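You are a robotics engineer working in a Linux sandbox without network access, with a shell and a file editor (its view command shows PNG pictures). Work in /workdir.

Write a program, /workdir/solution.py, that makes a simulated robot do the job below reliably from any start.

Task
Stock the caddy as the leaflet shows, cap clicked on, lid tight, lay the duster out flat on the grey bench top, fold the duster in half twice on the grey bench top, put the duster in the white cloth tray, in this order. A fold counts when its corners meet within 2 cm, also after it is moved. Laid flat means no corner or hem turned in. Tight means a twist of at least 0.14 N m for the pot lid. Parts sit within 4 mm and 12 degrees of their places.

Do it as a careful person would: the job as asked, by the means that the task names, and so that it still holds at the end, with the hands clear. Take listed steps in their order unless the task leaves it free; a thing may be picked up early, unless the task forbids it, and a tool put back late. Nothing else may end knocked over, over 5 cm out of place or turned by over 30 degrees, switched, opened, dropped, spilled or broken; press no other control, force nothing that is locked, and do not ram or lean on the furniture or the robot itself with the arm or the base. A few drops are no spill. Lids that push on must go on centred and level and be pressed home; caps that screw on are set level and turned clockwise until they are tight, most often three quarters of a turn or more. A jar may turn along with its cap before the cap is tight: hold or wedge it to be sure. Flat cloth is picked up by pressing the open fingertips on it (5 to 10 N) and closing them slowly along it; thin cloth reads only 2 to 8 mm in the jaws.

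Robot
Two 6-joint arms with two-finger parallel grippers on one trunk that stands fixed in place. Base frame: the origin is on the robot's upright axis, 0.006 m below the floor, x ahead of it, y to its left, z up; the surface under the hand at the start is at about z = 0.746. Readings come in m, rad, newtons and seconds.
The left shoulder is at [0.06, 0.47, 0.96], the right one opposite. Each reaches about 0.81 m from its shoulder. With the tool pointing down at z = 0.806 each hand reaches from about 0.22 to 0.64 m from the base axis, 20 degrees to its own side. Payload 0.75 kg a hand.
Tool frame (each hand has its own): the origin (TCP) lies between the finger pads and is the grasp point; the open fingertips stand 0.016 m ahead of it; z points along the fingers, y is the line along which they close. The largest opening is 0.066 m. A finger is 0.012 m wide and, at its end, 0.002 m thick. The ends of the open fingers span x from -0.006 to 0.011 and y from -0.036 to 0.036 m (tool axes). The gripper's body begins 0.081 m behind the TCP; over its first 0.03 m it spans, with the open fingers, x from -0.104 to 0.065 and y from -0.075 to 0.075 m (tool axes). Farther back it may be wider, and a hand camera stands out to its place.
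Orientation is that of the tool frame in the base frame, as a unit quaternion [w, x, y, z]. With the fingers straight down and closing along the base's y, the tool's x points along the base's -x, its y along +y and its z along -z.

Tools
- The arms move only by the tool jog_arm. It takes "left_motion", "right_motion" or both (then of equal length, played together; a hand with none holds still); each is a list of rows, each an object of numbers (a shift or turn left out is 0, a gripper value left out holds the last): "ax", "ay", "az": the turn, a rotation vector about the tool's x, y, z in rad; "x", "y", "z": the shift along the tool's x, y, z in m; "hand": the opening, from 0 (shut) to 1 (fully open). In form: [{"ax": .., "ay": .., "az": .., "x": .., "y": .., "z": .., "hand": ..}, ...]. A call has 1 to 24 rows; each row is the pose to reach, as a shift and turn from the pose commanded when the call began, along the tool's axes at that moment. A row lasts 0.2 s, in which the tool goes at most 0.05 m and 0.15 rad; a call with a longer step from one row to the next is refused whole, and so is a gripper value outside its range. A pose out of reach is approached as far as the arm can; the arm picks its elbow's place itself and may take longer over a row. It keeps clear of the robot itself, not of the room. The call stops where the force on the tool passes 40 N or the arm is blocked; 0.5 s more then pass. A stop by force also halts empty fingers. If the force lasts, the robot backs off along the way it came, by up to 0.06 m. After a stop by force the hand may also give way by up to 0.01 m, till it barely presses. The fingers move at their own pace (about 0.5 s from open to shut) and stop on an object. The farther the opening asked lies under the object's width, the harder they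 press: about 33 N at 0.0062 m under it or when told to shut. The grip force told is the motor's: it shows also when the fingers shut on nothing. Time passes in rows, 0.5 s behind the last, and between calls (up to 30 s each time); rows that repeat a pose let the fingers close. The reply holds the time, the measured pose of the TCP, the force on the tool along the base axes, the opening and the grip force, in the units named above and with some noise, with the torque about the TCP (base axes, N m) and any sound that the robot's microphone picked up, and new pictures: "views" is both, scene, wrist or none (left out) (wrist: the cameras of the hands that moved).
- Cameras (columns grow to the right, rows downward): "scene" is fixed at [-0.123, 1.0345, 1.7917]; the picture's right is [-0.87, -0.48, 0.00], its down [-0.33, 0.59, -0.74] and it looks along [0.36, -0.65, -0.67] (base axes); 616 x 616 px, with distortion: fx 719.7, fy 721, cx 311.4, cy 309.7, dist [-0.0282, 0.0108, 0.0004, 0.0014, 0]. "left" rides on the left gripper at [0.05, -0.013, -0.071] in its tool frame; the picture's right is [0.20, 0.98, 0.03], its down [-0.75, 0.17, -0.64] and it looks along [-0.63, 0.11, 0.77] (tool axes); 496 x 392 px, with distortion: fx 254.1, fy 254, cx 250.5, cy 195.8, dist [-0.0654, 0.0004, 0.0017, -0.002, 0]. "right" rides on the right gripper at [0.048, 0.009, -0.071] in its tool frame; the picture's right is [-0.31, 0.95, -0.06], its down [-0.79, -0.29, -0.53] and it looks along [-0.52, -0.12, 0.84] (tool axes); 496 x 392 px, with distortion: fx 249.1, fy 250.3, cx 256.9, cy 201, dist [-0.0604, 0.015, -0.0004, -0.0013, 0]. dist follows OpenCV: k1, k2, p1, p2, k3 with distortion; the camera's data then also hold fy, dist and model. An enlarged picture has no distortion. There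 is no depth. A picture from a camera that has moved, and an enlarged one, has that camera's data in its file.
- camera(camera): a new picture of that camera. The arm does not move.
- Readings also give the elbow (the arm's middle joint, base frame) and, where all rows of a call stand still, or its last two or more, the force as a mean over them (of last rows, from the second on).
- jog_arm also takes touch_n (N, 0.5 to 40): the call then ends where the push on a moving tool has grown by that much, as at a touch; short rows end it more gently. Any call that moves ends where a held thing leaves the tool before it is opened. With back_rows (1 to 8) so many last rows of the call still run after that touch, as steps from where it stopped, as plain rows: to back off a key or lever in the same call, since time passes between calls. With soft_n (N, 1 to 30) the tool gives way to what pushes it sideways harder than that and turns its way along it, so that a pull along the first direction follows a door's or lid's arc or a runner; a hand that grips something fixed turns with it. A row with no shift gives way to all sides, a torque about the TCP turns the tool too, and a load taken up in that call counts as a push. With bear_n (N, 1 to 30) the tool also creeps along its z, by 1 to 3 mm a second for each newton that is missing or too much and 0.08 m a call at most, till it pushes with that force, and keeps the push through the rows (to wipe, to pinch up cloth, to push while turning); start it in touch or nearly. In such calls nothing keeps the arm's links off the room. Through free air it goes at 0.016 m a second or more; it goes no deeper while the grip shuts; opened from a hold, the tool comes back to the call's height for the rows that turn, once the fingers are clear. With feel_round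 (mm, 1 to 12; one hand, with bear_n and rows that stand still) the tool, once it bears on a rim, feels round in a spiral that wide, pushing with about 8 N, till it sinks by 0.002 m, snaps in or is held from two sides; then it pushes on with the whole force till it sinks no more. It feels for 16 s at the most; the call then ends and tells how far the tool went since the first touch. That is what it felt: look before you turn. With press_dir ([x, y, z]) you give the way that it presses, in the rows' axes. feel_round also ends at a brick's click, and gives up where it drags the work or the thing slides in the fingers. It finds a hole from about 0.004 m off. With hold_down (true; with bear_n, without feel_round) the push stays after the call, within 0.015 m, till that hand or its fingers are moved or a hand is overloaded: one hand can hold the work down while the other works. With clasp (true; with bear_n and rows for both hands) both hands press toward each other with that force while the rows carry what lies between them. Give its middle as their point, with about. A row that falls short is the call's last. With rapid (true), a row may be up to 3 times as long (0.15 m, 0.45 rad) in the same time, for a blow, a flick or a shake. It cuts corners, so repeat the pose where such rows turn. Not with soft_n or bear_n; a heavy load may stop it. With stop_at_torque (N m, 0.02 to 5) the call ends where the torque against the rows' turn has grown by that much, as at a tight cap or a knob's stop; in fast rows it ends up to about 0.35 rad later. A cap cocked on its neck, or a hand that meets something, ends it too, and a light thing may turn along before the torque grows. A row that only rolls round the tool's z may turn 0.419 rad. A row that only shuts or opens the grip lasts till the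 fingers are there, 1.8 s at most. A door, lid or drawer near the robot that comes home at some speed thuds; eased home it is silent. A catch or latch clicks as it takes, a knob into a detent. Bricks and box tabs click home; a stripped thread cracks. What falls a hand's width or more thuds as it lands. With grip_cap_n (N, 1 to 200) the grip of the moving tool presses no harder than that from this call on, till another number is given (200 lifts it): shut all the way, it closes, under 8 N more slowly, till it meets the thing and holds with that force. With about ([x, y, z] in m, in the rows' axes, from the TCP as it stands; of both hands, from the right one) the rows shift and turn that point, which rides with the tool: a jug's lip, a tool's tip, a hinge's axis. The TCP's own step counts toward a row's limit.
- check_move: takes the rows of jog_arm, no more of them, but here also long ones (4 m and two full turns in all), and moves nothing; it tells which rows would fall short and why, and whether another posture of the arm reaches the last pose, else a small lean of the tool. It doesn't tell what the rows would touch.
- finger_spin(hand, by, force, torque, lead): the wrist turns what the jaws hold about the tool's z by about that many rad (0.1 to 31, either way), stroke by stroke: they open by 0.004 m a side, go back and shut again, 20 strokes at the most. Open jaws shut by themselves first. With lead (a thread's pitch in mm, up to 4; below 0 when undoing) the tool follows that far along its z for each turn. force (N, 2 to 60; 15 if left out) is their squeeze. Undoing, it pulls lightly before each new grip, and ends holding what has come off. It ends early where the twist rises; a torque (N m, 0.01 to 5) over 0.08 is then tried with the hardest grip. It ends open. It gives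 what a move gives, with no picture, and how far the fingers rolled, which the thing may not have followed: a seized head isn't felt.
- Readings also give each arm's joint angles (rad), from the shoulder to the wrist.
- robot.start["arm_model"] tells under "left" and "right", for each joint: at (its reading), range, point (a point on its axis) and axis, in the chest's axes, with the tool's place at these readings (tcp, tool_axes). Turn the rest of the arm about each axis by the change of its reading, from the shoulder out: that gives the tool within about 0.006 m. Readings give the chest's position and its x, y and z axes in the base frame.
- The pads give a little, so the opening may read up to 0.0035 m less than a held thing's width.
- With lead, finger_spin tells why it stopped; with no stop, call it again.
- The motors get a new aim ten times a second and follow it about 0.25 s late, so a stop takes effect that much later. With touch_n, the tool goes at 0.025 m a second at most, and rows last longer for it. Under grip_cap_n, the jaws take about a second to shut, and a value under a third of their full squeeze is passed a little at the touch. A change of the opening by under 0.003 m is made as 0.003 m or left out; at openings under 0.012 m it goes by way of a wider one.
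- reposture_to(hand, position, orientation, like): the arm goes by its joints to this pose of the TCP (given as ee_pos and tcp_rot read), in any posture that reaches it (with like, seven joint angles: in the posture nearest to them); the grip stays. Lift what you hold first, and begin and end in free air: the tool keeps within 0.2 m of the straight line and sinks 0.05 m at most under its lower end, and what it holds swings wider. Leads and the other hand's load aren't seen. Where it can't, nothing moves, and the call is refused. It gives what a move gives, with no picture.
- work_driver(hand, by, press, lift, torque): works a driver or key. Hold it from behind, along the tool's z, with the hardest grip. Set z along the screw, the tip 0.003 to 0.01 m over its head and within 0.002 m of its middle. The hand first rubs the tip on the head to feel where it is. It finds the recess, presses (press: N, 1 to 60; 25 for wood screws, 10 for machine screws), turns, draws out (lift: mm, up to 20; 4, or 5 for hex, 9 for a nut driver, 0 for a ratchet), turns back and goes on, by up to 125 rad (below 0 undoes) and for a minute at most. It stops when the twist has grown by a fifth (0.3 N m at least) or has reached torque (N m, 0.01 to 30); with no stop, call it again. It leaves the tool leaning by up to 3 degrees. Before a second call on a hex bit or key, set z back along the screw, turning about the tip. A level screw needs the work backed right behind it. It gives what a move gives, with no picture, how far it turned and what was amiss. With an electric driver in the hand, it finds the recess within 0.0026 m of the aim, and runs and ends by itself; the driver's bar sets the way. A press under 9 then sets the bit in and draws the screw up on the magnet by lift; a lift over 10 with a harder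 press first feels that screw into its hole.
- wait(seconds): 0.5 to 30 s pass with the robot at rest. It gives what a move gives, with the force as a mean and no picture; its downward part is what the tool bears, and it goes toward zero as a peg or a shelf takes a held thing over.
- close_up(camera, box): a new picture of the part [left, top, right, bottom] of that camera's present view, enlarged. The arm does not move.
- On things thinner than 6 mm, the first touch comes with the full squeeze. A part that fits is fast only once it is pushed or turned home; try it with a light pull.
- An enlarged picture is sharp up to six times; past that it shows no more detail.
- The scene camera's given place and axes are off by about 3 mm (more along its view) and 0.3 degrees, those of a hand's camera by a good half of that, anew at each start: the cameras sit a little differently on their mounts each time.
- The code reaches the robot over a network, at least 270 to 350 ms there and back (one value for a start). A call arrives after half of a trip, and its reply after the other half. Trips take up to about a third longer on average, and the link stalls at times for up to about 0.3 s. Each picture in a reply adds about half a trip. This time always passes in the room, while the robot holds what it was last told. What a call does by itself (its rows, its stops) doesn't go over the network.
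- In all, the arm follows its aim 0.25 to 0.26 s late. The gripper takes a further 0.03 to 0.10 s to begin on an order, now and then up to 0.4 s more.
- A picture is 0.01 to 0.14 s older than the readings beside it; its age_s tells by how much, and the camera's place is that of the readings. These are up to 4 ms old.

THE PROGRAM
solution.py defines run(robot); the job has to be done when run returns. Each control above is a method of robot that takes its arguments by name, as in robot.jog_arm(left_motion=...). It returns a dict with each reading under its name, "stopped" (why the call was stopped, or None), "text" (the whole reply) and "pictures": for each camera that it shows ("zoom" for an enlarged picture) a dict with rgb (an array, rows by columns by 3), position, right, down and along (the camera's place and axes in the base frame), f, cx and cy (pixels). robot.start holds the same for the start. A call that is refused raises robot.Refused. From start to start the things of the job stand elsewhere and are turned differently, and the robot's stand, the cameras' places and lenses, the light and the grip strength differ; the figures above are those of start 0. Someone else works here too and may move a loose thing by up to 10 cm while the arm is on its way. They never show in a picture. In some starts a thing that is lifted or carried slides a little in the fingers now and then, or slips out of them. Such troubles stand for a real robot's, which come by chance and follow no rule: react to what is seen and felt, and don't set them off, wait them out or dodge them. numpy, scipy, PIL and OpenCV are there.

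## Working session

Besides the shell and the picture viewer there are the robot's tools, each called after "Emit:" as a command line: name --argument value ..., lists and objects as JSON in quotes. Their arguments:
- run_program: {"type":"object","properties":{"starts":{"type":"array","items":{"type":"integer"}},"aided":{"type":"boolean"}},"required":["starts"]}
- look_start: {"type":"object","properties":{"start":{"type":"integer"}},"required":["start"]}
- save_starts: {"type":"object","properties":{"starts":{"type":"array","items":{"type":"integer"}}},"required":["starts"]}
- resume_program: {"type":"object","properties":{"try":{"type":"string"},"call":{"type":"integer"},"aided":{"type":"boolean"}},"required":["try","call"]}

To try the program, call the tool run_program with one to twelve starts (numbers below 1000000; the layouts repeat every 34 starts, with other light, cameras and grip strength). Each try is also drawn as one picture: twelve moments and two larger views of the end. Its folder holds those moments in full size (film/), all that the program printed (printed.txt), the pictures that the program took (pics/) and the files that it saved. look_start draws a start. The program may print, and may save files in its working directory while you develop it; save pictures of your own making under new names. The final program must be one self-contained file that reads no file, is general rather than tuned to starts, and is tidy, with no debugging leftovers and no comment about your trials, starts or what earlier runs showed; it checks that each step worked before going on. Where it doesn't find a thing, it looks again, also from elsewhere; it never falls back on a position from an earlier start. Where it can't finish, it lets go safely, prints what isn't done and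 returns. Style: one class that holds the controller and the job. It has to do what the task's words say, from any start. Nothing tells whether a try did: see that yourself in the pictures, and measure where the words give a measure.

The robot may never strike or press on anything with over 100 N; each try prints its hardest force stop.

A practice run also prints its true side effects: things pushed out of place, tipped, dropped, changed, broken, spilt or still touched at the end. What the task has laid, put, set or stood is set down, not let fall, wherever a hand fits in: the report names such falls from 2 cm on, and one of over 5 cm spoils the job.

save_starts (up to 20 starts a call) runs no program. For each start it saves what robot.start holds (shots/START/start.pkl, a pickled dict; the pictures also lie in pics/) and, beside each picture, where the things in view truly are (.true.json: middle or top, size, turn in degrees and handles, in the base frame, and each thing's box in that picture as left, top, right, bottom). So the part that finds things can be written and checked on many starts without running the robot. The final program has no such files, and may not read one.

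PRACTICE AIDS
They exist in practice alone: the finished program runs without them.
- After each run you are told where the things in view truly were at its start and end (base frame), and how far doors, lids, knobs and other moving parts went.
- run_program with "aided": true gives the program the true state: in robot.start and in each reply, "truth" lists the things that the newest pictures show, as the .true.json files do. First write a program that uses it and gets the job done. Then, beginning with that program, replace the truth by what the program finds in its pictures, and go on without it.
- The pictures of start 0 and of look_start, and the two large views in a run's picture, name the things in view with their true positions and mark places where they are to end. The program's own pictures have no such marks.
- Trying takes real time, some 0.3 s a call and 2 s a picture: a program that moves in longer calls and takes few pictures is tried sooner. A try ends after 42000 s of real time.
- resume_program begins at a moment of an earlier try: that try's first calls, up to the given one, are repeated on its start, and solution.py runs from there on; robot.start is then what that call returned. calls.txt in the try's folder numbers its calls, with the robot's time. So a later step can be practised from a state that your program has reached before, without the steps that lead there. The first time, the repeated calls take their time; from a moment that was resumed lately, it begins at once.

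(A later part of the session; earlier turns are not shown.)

View /workdir/tmp/a.png

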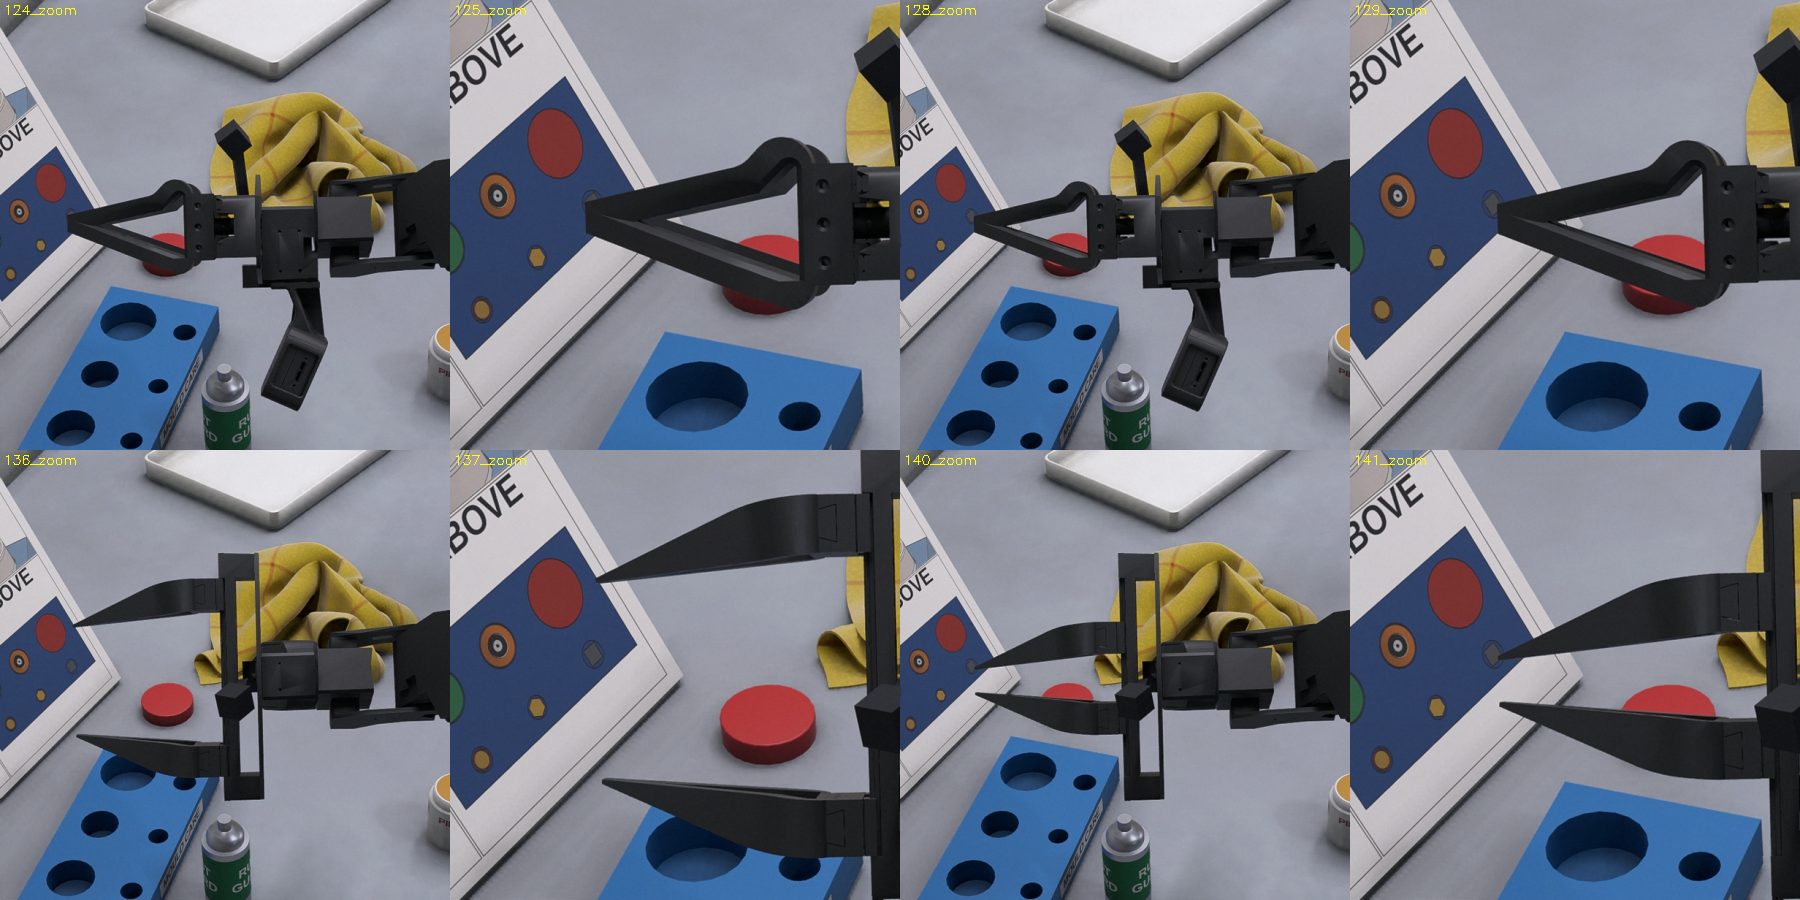

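```bash
cd /workdir && python3 - <<'E'
import json,cv2,numpy as np,sys
sys.path.insert(0,'/workdir/tmp');sys.path.insert(0,'/workdir/dev')
from mont import mont
from lib import *
import pickle
ims=[]
for i in range(34):
    st=pickle.load(open(f'shots/{i}/start.pkl','rb'))
    best=None
    for c in ('scene','left','right'):
        t=json.load(open(f'/workdir/shots/{i}/pics/000_{c}.true.json'))['things']
        for x in t:
            if x['name']=='duster':
                p=st['pictures'][c];v=make_view(p,camera_pose(p),np.full(3,255.))
                g=level_grid(np.array(x['centre'])-[0,0,.01],.16,.0013)[::-1,::-1].transpose(1,0,2)
                cr=(sample(v['image'],project(v,g))*255).clip(0,255).astype(np.uint8)[...,::-1].copy()
                hsv=cv2.cvtColor(cr,cv2.COLOR_BGR2HSV);n=((hsv[...,0]>12)&(hsv[...,0]<32)&(hsv[...,1]>90)).sum()*(1 if c=='scene' else 1.1)*unit(v['eye']-x['centre'])[2]
                for k,cn in enumerate(x['own_corners']):
                    w=on_level(v,project(v,cn),g[0,0,2]);cv2.circle(cr,(int((g[0,0,1]-w[1])/.0013),int((g[0,0,0]-w[0])/.0013)),3,(255,0,0),1)
                if best is None or n>best[0]: best=(n,cr)
    ims.append(best[1])
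mont(ims,'/workdir/tmp/b.png',7,247)
log=pickle.load(open('runs/006_start3/log.pkl','rb'))
import glob
files=sorted(glob.glob('runs/006_start3/pics/*_zoom.png'));zs=[l for l in log if l['control']=='close_up']
print(len(files),len(zs));ims=[]
for f,l in list(zip(files,zs))[-8:]:
    p=json.load(open(f[:-3]+'json'));p['rgb']=cv2.imread(f);v=make_view(p,l['frame'],np.full(3,255.));T=l['tool']['left']
    side=abs(unit(v['eye']-T[:3,3])@T[:3,1])>.7
    if '124' in f or '140' in f or '136' in f or '128' in f:
        a,b=np.meshgrid(np.arange(.03,-.25,-.0004),np.arange(.1,-.14,-.0004))
        P=np.stack([b,0*b,a],-1) if side else np.stack([0*b,b,a],-1)
        im=(sample(v['image'],project(v,carry(T,P)))**.7*255).clip(0,255).astype(np.uint8)
        for k in range(-24,4,2): x=int((.03-k/100)/.0004);im[:,x]=im[:,x]//2+[0,100,0];cv2.putText(im,str(k),(x,12),0,.4,(0,0,255))
        for k in range(-12,10,2): y=int((.1-k/100)/.0004);im[y]=im[y]//2+[0,100,0];cv2.putText(im,str(k),(0,y),0,.4,(0,0,255))
        ims.append(im)
mont(ims,'tmp/a.png',2)
E
```

```text
23 23
```

View /workdir/tmp/b.png

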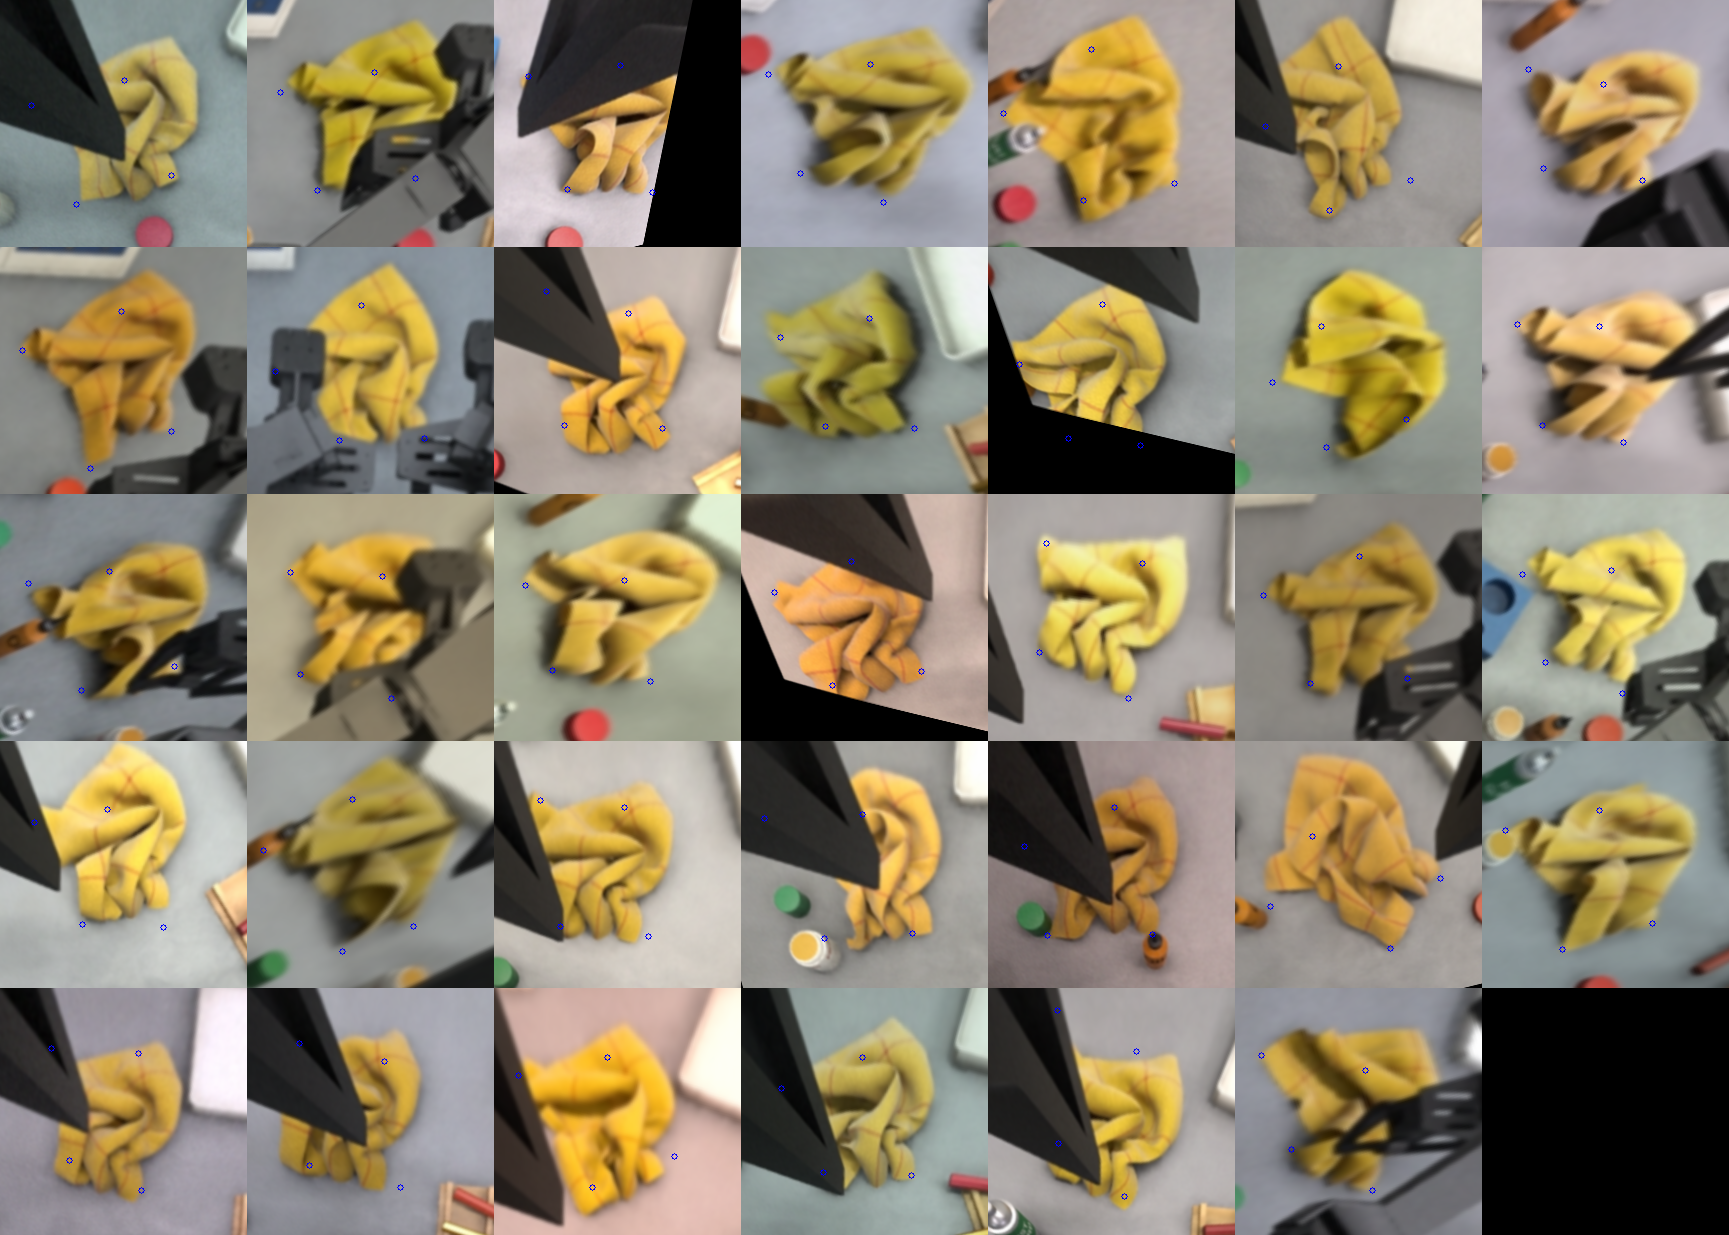

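View /workdir/tmp/a.png

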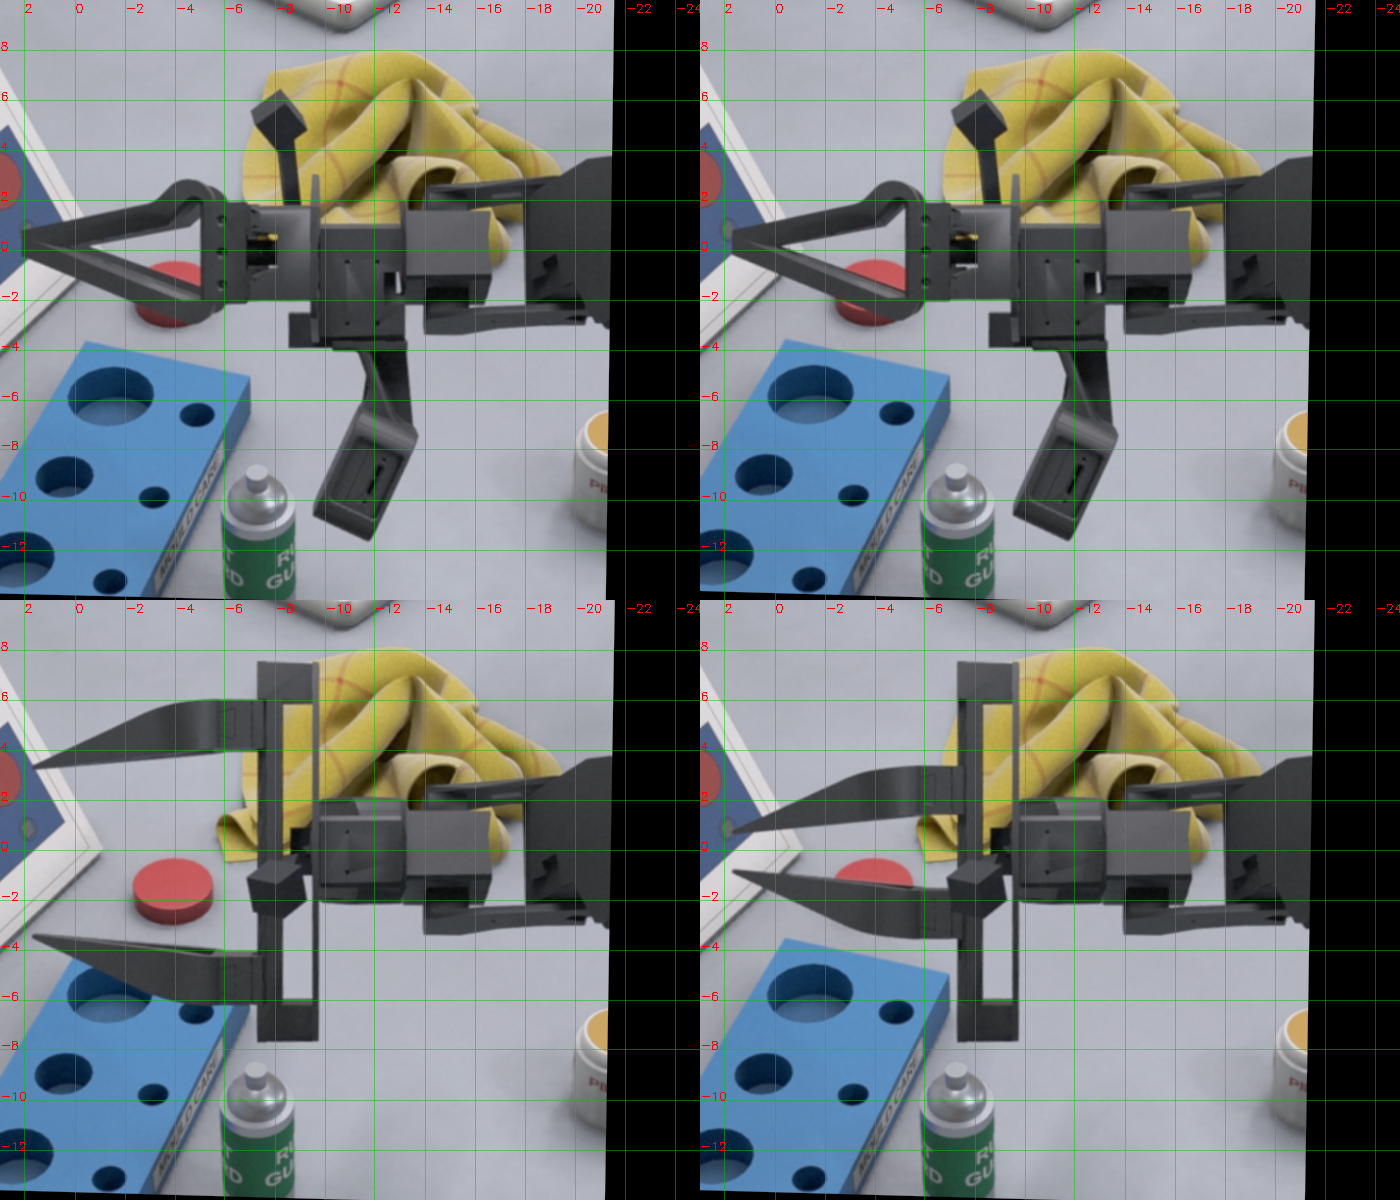

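```bash
cd /workdir && python3 - <<'E'
import re
s=open('src/10_head.py').read()
s+='''

def hand_points(width):
    """Points on the hand's surface, in tool axes, at this opening."""
    finger = [(0.0, 0.0, 0.016), (0.007, 0.002, 0.016), (-0.005, 0.005, 0.007), (0.01, 0.005, 0.007),
              (-0.009, 0.01, -0.003), (0.012, 0.01, -0.003), (0.0, 0.011, -0.003), (0.0, 0.02, -0.02),
              (-0.017, 0.018, -0.02), (0.016, 0.018, -0.02), (-0.017, 0.004, -0.02), (0.016, 0.004, -0.02),
              (-0.026, 0.026, -0.04), (0.027, 0.026, -0.04), (-0.026, 0.007, -0.04), (0.027, 0.007, -0.04),
              (0.0, 0.028, -0.045), (-0.02, 0.028, -0.06), (0.02, 0.028, -0.06)]
    half = ([(x, y + width / 2, z) for x, y, z in finger]
            + list(itertools.product((-0.022, 0.0, 0.022), (0.0, 0.025, 0.05, 0.076), (-0.073, -0.098)))
            + list(itertools.product((0.045, 0.064), (0.0, 0.027), (-0.072, -0.09)))
            + [(x, y, z) for y in (0.0, 0.025) for x, z in
               [(-0.04, -0.086), (-0.07, -0.112), (-0.09, -0.103), (-0.106, -0.096), (-0.116, -0.118),
                (-0.075, -0.137), (-0.035, -0.17), (0.03, -0.17)]])
    return np.vstack([half, np.array(half) * [1, -1, 1]])


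def body_points(name):
    """Points on the surface of a round thing."""
    ring = RADIUS[name] * heading(np.arange(8) * np.pi / 4)
    return np.vstack([ring + part * HEIGHT[name] * UP for part in (0.0, 0.25, 0.5, 0.75, 1.0)])


def distance_to(name, frame, points):
    """How far points are from a thing; below zero inside it."""
    x, y, z = carry(inverse(frame), points).T
    if name in RADIUS:
        gaps = [np.hypot(x, y) - RADIUS[name], z - HEIGHT[name], -z]
    elif name == "leaflet":
        slope = unit(LEAFLET_RISE)
        gaps = [np.abs(x) - LEAFLET_WIDTH / 2, z * slope[1] - y * slope[2] - 0.005, z - LEAFLET_RISE[2]]
    else:
        size = BOXES[name]
        gaps = [np.abs(x) - size[0] / 2, np.abs(y) - size[1] / 2, z - size[2]]
    return np.linalg.norm(np.maximum(gaps, 0), axis=0) + np.minimum(np.max(gaps, 0), 0)
'''
s=s.replace('CADDY_FLOOR = 0.004\n','CADDY_FLOOR = 0.004\nBOXES = {"caddy": CADDY_SIZE, "tray": TRAY_SIZE, "rest": REST_SIZE}\n')
open('src/10_head.py','w').write(s)
s=open('src/40_look.py').read()
s=s.replace('''        return make_view(picture, self.camera_frame(camera), self.grey[camera])
''','''        if camera == "scene":
            return make_view(picture, self.scene_frame, self.grey[camera])
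        tool = camera_pose(picture) @ inverse(self.told_mount[camera])
        self.q[camera] = self.sharpen(camera, self.q[camera], tool)
        return make_view(picture, self.camera_frame(camera), self.grey[camera])
''')
s=s.replace("self.clearance(tool) > 0.07","self.clearance(hand, q) > 0.07")
open('src/40_look.py','w').write(s)
s=open('src/30_control.py').read()
s=s.replace('''        self.level = BENCH_HEIGHT
''','''        self.told_mount = dict(self.mount)
        self.level = BENCH_HEIGHT
''')
s=s.replace('''    def tool(self, hand, q=None):''','''    @staticmethod
    def sharpen(hand, q, tool):
        """The joint readings near q that give this reading of the tool's pose."""
        weights = np.repeat([0.3, 1.0], 3)
        here = inverse(forward(hand, q))
        rates = np.array([six_of(here @ forward(hand, q + 1e-5 * step)) for step in np.eye(6)]) * weights / 1e-5
        return q + np.linalg.solve(rates @ rates.T + 1e-4 * np.eye(6), rates @ (six_of(here @ tool) * weights))

    def tool(self, hand, q=None):''')
open('src/30_control.py','w').write(s)
E
cat > src/35_plan.py <<'E'

    # ------------------------------------------------------------ keeping clear

    def clearance(self, hand, q, width=OPENING, skip=(), load=None):
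        """How near an arm and its load come to the bench and the things on it."""
        tool = self.tool(hand, q)
        points = carry(tool, hand_points(width))
        load = load or self.held[hand]
        if load:
            points = np.vstack([points, carry(tool @ load[1], body_points(load[0]))])
            skip = (*skip, load[0])
        forearm = self.arm_spine(hand, q)[8:14]
        girth = np.r_[np.zeros(len(points)), np.full(len(forearm), 0.04)]
        points = np.vstack([points, forearm[:, :3]])
        gaps = [distance_to(name, frame, points) for name, frame in self.place.items() if name not in skip]
        if "bench" not in skip:
            gaps.append(points[:, 2] - self.level)
        return (np.min(gaps, 0) - girth).min()

    def arm_gap(self, postures):
        left, right = (self.arm_spine(hand, postures[hand]) for hand in HANDS)
        return (length(left[:, None, :3] - right[:, :3]) - left[:, 3:] - right[:, 3]).min()

    def route(self, hand, goal):
        """A joint path to a posture: straight if that is clear, else by way of raised ones."""
        start = self.q[hand]
        wanted = min(0.04, 0.8 * self.clearance(hand, start), 0.8 * self.clearance(hand, goal))

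        def raised(q, height, drawn):
            tool = self.tool(hand, q)
            back = unit(flat(SHOULDER[hand] - tool[:3, 3])) * drawn
            lifted = shifted(tool, max(0.0, self.level + height - tool[2, 3]) * UP + back)
            return np.clip(self.posture(hand, lifted), JOINT_LOW, JOINT_HIGH)

        detours = [[]] + [[raised(start, height, 0.0), raised((start + goal) / 2, height, drawn),
                           raised(goal, height, 0.0)] for drawn in (0.0, 0.12) for height in (0.2, 0.28, 0.36)]
        options = []
        for detour in detours:
            stops = [start, *detour, goal]
            path = [q for a, b in zip(stops, stops[1:]) if np.abs(a - b).max() > 0.003
                    for q in self.joint_path(hand, a, b)] or [goal]
            options.append((min(self.clearance(hand, q) for q in path), path))
            if options[-1][0] >= wanted:
                break
        return max(options, key=lambda option: option[0])[1]

    def make_room(self, hand, postures, watch=None):
        """Take the other arm away if it is near these postures or hides the points to watch."""
        other = OTHER[hand]
        near = min(self.arm_gap({hand: q, other: self.q[other]}) for q in postures) < 0.04
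        if near or (watch is not None and self.hidden(other, self.q[other], watch) > 0):
            spines = np.vstack([self.arm_spine(hand, q)[:, :3] for q in postures])
            self.follow({other: self.route(other, self.resting_posture(other, watch, spines))})

    def travel(self, hand, goal, width=None):
        path = self.route(hand, goal)
        self.make_room(hand, path)
        return self.follow({hand: path}, {hand: width})
E
python3 - <<'E'
s=open('/workdir/dev/harness.py').read()
s=s.replace("    def done(self)",'''    def true(self, name):
        t = self.truth.get(TRUE[name]) or self.truth.get('cloth tray' if name == 'tray' else '')
        return t
    def adopt_truth(self, names=('can','pot','oil','cap','lid','tray','rest','leaflet')):
        c = self.true('caddy'); self.off = self.place['caddy'][:3, 3] - (np.array(c['centre']) - [0, 0, .015])
        for n in names:
            t = self.truth.get('cloth tray') if n == 'tray' else self.true(n)
            if t is None: continue
            p = np.array(t['centre']) + self.off; p[2] = self.level; R = about_z(np.radians(t.get('yaw', 0)))
            if n == 'leaflet': p = p - R @ [0, .085, 0]
            self.place[n] = pose(R, p)
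    def done(self)''')
open('/workdir/dev/harness.py','w').write(s)
import json
for c in ('scene',):
    for x in json.load(open(f'/workdir/shots/3/pics/000_{c}.true.json'))['things']: print(x)
print(open('/workdir/runs/006_start3/pics/'+sorted(f for f in __import__('os').listdir('/workdir/runs/006_start3/pics') if f.endswith('zoom.json'))[3]).read())
E
```

```text
{'name': 'care caddy', 'centre': [0.56, 0.248, 0.753], 'size': [0.19, 0.096, 0.03], 'yaw': -86.0, 'tilt': 0, 'foot_top_z': [0.738, 0.768], 'box': [190, 300, 275, 389]}
{'name': 'spray can', 'centre': [0.459, 0.28, 0.789], 'size': [0.035, 0.035, 0.101], 'yaw': -164.0, 'tilt': 0, 'foot_top_z': [0.738, 0.839], 'box': [267, 332, 288, 380]}
{'name': 'grease pot', 'centre': [0.317, 0.144, 0.764], 'size': [0.044, 0.044, 0.052], 'yaw': 140.0, 'tilt': 0, 'foot_top_z': [0.738, 0.79], 'box': [361, 315, 386, 349]}
{'name': 'oil bottle', 'centre': [0.421, 0.415, 0.788], 'size': [0.028, 0.028, 0.1], 'yaw': -47.0, 'tilt': 0, 'foot_top_z': [0.738, 0.838], 'box': [260, 399, 279, 444]}
{'name': 'wire brush', 'centre': [0.373, -0.386, 0.757], 'size': [0.014, 0.014, 0.112], 'yaw': 16.0, 'tilt': 90, 'foot_top_z': [0.75, 0.764], 'box': [398, 180, 408, 206]}
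{'name': 'brass rod', 'centre': [0.33, -0.399, 0.756], 'size': [0.012, 0.014, 0.11], 'yaw': 158.0, 'tilt': 90, 'foot_top_z': [0.75, 0.762], 'box': [415, 181, 425, 206]}
{'name': 'polishing stone', 'centre': [0.287, -0.408, 0.751], 'size': [0.012, 0.012, 0.1], 'yaw': -22.0, 'tilt': 84, 'foot_top_z': [0.738, 0.763], 'box': [432, 183, 440, 211]}
{'name': 'can cap', 'centre': [0.299, 0.298, 0.752], 'size': [0.035, 0.035, 0.027], 'yaw': -24.0, 'tilt': 0, 'foot_top_z': [0.738, 0.765], 'box': [350, 386, 371, 411]}
{'name': 'pot lid', 'centre': [0.598, 0.078, 0.745], 'size': [0.047, 0.047, 0.012], 'yaw': -112.0, 'tilt': 0, 'foot_top_z': [0.738, 0.751], 'box': [241, 277, 264, 295]}
{'name': 'duster', 'centre': [0.517, -0.079, 0.757], 'corners': [[0.629, -0.145, 0.751], [0.584, 0.037, 0.739], [0.431, -0.023, 0.753], [0.424, -0.122, 0.746]], 'top_z': 0.799, 'own_corners': [[0.454, -0.006, 0.739], [0.416, -0.115, 0.739], [0.597, -0.098, 0.739], [0.584, 0.037, 0.739]], 'lies_open': 0.3, 'box': [264, 218, 359, 279]}
{'name': 'white cloth tray', 'top': [0.659, -0.365, 0.742], 'size': [0.234, 0.184], 'yaw': -108.0}
{'name': 'tool rest', 'centre': [0.355, -0.406, 0.744], 'size': [0.08, 0.13, 0.012], 'yaw': -22.0, 'tilt': 0, 'foot_top_z': [0.738, 0.75], 'box': [384, 179, 433, 212]}
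{'name': 'cloth tray', 'centre': [0.659, -0.365, 0.751], 'size': [0.24, 0.19, 0.025], 'yaw': -108.0, 'tilt': 0, 'foot_top_z': [0.738, 0.763], 'box': [243, 151, 350, 213]}
{"position": [0.4962, -0.0282, 0.9827], "right": [-0.7453, -0.1883, -0.6396], "down": [-0.6665, 0.2374, 0.7067], "along": [0.0188, 0.953, -0.3024], "f": 503.7, "cx": 158.5, "cy": 437.2, "age_s": 0.117}
```

```bash
cd /workdir && cat > tmp/c0.py <<'E'
def setup(j):
    c=(j.tool('left')[:3,3]+j.tool('right')[:3,3])/2; c=np.array([c[0]+.15,c[1],j.level])
    for cam in j.wide: j.balance(cam,c)
    j.find_caddy(); j.adopt_truth()
    for h in ('right','left'):
        j.calibrate(h); j.adopt_truth()
        if h=='right': j.travel(h,j.resting_posture(h,away_from=j.caddy_corners()))
    j.mark('cal')
def both(j,goals,step=.02,widths=None,**o):
    n=max(len(j.straight_path(h,j.tool(h),T,step)) for h,T in goals.items())
    return j.follow({h:[j.posture(h,between(j.tool(h),T,p)) for p in j.eased(n-1.75)] for h,T in goals.items()},widths,**o)
def snap(j,tag,c=None,r=.25,hh=.1):
    c=np.array(j.true('duster')['centre']) if c is None else c;c[2]=j.level
    j.look('scene',c+box_corners((2*r*.8,2*r*.8,hh)));d=j.true('duster')
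    j.note(tag,((np.array(d['own_corners'])+j.off-[0,0,j.level])*1000).round().tolist(),d.get('lies_open'),[j.width(h) for h in HANDS],round(time.time()-j.t0))
    return np.array(d['own_corners'])+j.off
def pinch(j,G,w=.04):
    for h,T in G.items(): j.travel(h,j.posture(h,shifted(T,.09*UP)),w)
    both(j,{h:shifted(T,.004*UP) for h,T in G.items()})
    j.play({h:[j.aim[h]]*14 for h in G},{h:np.r_[[w]*5,np.linspace(w,0,9)] for h in G},bear_n=5)
    for h in G: j.note('pinched',h,j.width(h),j.force(h),(j.tool(h)[:3,3]-G[h][:3,3])*1000,(j.q[h]-j.aim[h])*1000)
E
cat tmp/c0.py - > tmp/x3.py <<'E'
def experiment(j):
    setup(j)
    j.swing_to({h:j.resting_posture(h,level_grid(np.array([.45,-.05,j.level]),.2,.05).reshape(-1,3)) for h in HANDS})
    C=snap(j,'start',r=.15,hh=.05);mid=C.mean(0)
    h='right';p=C[1]+.02*unit(flat(mid-C[1]));p[2]=j.level+TIP
    T=pose(pointing_down(.6),p);pinch(j,{h:T});j.look(h);snap(j,'pinch',r=.15)
    both(j,{h:shifted(T,.08*UP)});j.look(h)
    both(j,{h:shifted(T,[0,-.1,.08])});C=snap(j,'pulled');TR=j.tool(h)
    h='left';p=C[0]+.02*unit(flat(mid-C[0]));p[2]=j.level+TIP
    j.make_room=lambda *a:None
    T=pose(pointing_down(-.6),p);pinch(j,{h:T});j.look(h);snap(j,'pinch',r=.15)
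    both(j,{h:shifted(T,.08*UP)})
    def hold(x,z,d,step=.03): both(j,{h:pose(pointing_down(.6*SENSE[h]),[x,-.06-SENSE[h]*d/2,j.level+TIP+z]) for h in HANDS},step)
    hold(.5,.33,.18);snap(j,'hang',hh=.35)
    for d in (.22,.25):
        hold(.5,.33,d);snap(j,'hang',hh=.35);j.note(j.force('left'),j.force('right'))
    hold(.46,.18,d);hold(.3,.04,d);hold(.28,.01,d);snap(j,'laid')
    j.play({h:[j.aim[h]]*2 for h in HANDS},{h:.05 for h in HANDS});hold(.28,.15,d+.05)
    j.swing_to({h:j.resting_posture(h,level_grid(np.array([.45,-.05,j.level]),.2,.05).reshape(-1,3)) for h in HANDS})
    snap(j,'end')
E
python3 build.py tmp/x3.py
```

```text
(no output)
```

Emit:
run_program --starts '[8,29,31]' --aided true

```text
start 8: the program ran to its end; ended at 123 s after 64 calls; force stops 1, the hardest at 42 N; side effects: none; picture: runs/008_start8/film.png
truly, at the start (base frame, m): care caddy middle [0.506, 0.292, 0.752], turned -72.0 degrees; spray can middle [0.313, 0.435, 0.787], turned -8.0 degrees; grease pot middle [0.398, 0.459, 0.763], turned 59.0 degrees; oil bottle middle [0.256, 0.177, 0.787], turned -63.0 degrees; wire brush middle [0.407, -0.386, 0.75], turned -71.0 degrees; brass rod middle [0.364, -0.401, 0.754], turned 57.0 degrees; polishing stone middle [0.317, -0.402, 0.755], turned -23.0 degrees; can cap middle [0.333, 0.29, 0.75], turned 75.0 degrees; pot lid middle [0.372, 0.174, 0.743], turned 154.0 degrees; duster middle [0.48, -0.038, 0.753], its own corners [[0.389, 0.001, 0.738], [0.392, -0.11, 0.738], [0.566, -0.027, 0.738], [0.48, 0.085, 0.738]], 33% lying open; grey bench top top [0.566, -0.018, 0.737], turned -83.0 degrees; white cloth tray top [0.633, -0.377, 0.741], turned -98.0 degrees
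truly, at the end (base frame, m): care caddy middle [0.506, 0.292, 0.752], turned -72.0 degrees; spray can middle [0.313, 0.435, 0.787], turned -8.0 degrees; oil bottle middle [0.256, 0.177, 0.787], turned -63.0 degrees; wire brush middle [0.407, -0.386, 0.75], turned -71.0 degrees; brass rod middle [0.364, -0.401, 0.754], turned 57.0 degrees; polishing stone middle [0.317, -0.402, 0.755], turned -23.0 degrees; can cap middle [0.333, 0.29, 0.75], turned 75.0 degrees; pot lid middle [0.372, 0.174, 0.743], turned 154.0 degrees; duster middle [0.454, -0.073, 0.748], its own corners [[0.382, -0.027, 0.738], [0.362, -0.198, 0.738], [0.533, -0.076, 0.738], [0.497, 0.109, 0.738]], 50% lying open; grey bench top top [0.566, -0.018, 0.737], turned -83.0 degrees; white cloth tray top [0.633, -0.377, 0.741], turned -98.0 degrees; tool rest middle [0.357, -0.424, 0.743], turned -123.0 degrees; cloth tray middle [0.633, -0.377, 0.749], turned -98.0 degrees; leaflet middle [0.707, 0.273, 0.869], turned -90.0 degrees

start 29: the program ran to its end; ended at 136 s after 64 calls; force stops 0; side effects: none; picture: runs/008_start29/film.png
truly, at the start (base frame, m): care caddy middle [0.498, 0.467, 0.763], turned 77.0 degrees; spray can middle [0.603, 0.234, 0.799], turned -100.0 degrees; grease pot middle [0.609, 0.103, 0.774], turned 149.0 degrees; oil bottle middle [0.405, 0.232, 0.798], turned 77.0 degrees; wire brush middle [0.363, -0.196, 0.767], turned -90.0 degrees; brass rod middle [0.328, -0.183, 0.766], turned 78.0 degrees; polishing stone middle [0.276, -0.184, 0.766], turned 68.0 degrees; can cap middle [0.352, 0.136, 0.762], turned -156.0 degrees; pot lid middle [0.427, 0.336, 0.755], turned -8.0 degrees; duster middle [0.491, -0.014, 0.767], its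 own corners [[0.423, 0.068, 0.749], [0.394, -0.053, 0.749], [0.562, -0.031, 0.749], [0.582, 0.079, 0.754]], 27% lying open; grey bench top top [0.567, 0.013, 0.748], turned -93.0 degrees; tool rest middle [0.337, -0.164, 0.754], turned -94.0 degrees; cloth tray middle [0.55, -0.369, 0.761], turned -124.0 degrees
truly, at the end (base frame, m): care caddy middle [0.498, 0.467, 0.763], turned 77.0 degrees; spray can middle [0.603, 0.234, 0.799], turned -100.0 degrees; grease pot middle [0.609, 0.103, 0.774], turned 149.0 degrees; oil bottle middle [0.405, 0.232, 0.798], turned 77.0 degrees; wire brush middle [0.363, -0.196, 0.767], turned -90.0 degrees; brass rod middle [0.328, -0.183, 0.766], turned 78.0 degrees; polishing stone middle [0.276, -0.184, 0.766], turned 68.0 degrees; can cap middle [0.352, 0.136, 0.762], turned -156.0 degrees; pot lid middle [0.427, 0.336, 0.755], turned -8.0 degrees; duster middle [0.44, -0.023, 0.761], its own corners [[0.296, 0.047, 0.749], [0.47, -0.163, 0.749], [0.494, -0.15, 0.749], [0.378, 0.059, 0.749]], 40% lying open; grey bench top top [0.567, 0.013, 0.748], turned -93.0 degrees; white cloth tray top [0.55, -0.369, 0.752], turned -124.0 degrees; tool rest middle [0.337, -0.164, 0.754], turned -94.0 degrees; cloth tray middle [0.55, -0.369, 0.761], turned -124.0 degrees

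start 31: the program ran to its end; ended at 125 s after 65 calls; force stops 1, the hardest at 68 N; side effects: care brush on the floor; care drift on the floor; care stone on the floor; picture: runs/008_start31/film.png
truly, at the start (base frame, m): care caddy middle [0.618, 0.186, 0.752], turned -55.0 degrees; spray can middle [0.617, 0.462, 0.788], turned -55.0 degrees; grease pot middle [0.425, 0.191, 0.763], turned 18.0 degrees; oil bottle middle [0.396, 0.321, 0.787], turned 83.0 degrees; wire brush middle [0.422, -0.24, 0.756], turned 108.0 degrees; brass rod middle [0.366, -0.245, 0.755], turned -68.0 degrees; polishing stone middle [0.313, -0.239, 0.753], turned -72.0 degrees; can cap middle [0.47, 0.106, 0.751], turned 114.0 degrees; pot lid middle [0.355, 0.198, 0.743], turned 79.0 degrees; duster middle [0.524, -0.08, 0.755], its own corners [[0.447, -0.025, 0.738], [0.443, -0.142, 0.738], [0.6, -0.078, 0.738], [0.559, 0.03, 0.738]], 30% lying open; grey bench top top [0.625, -0.055, 0.737], turned -95.0 degrees; white cloth tray top [0.647, -0.334, 0.741], turned -108.0 degrees; tool rest middle [0.376, -0.262, 0.743], turned -72.0 degrees
truly, at the end (base frame, m): care caddy middle [0.618, 0.186, 0.752], turned -55.0 degrees; spray can middle [0.617, 0.462, 0.788], turned -55.0 degrees; grease pot middle [0.425, 0.191, 0.763], turned 18.0 degrees; wire brush middle [0.091, -0.193, 0.03], turned -31.0 degrees; can cap middle [0.47, 0.106, 0.751], turned 114.0 degrees; pot lid middle [0.355, 0.198, 0.743], turned 79.0 degrees; duster middle [0.457, -0.12, 0.749], its own corners [[0.44, -0.011, 0.739], [0.269, -0.176, 0.743], [0.535, -0.167, 0.738], [0.603, -0.015, 0.738]], 52% lying open; grey bench top top [0.625, -0.055, 0.737], turned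 -95.0 degrees; white cloth tray top [0.647, -0.334, 0.741], turned -108.0 degrees; tool rest middle [0.267, -0.248, 0.743], turned -25.0 degrees; cloth tray middle [0.647, -0.334, 0.75], turned -108.0 degrees
```

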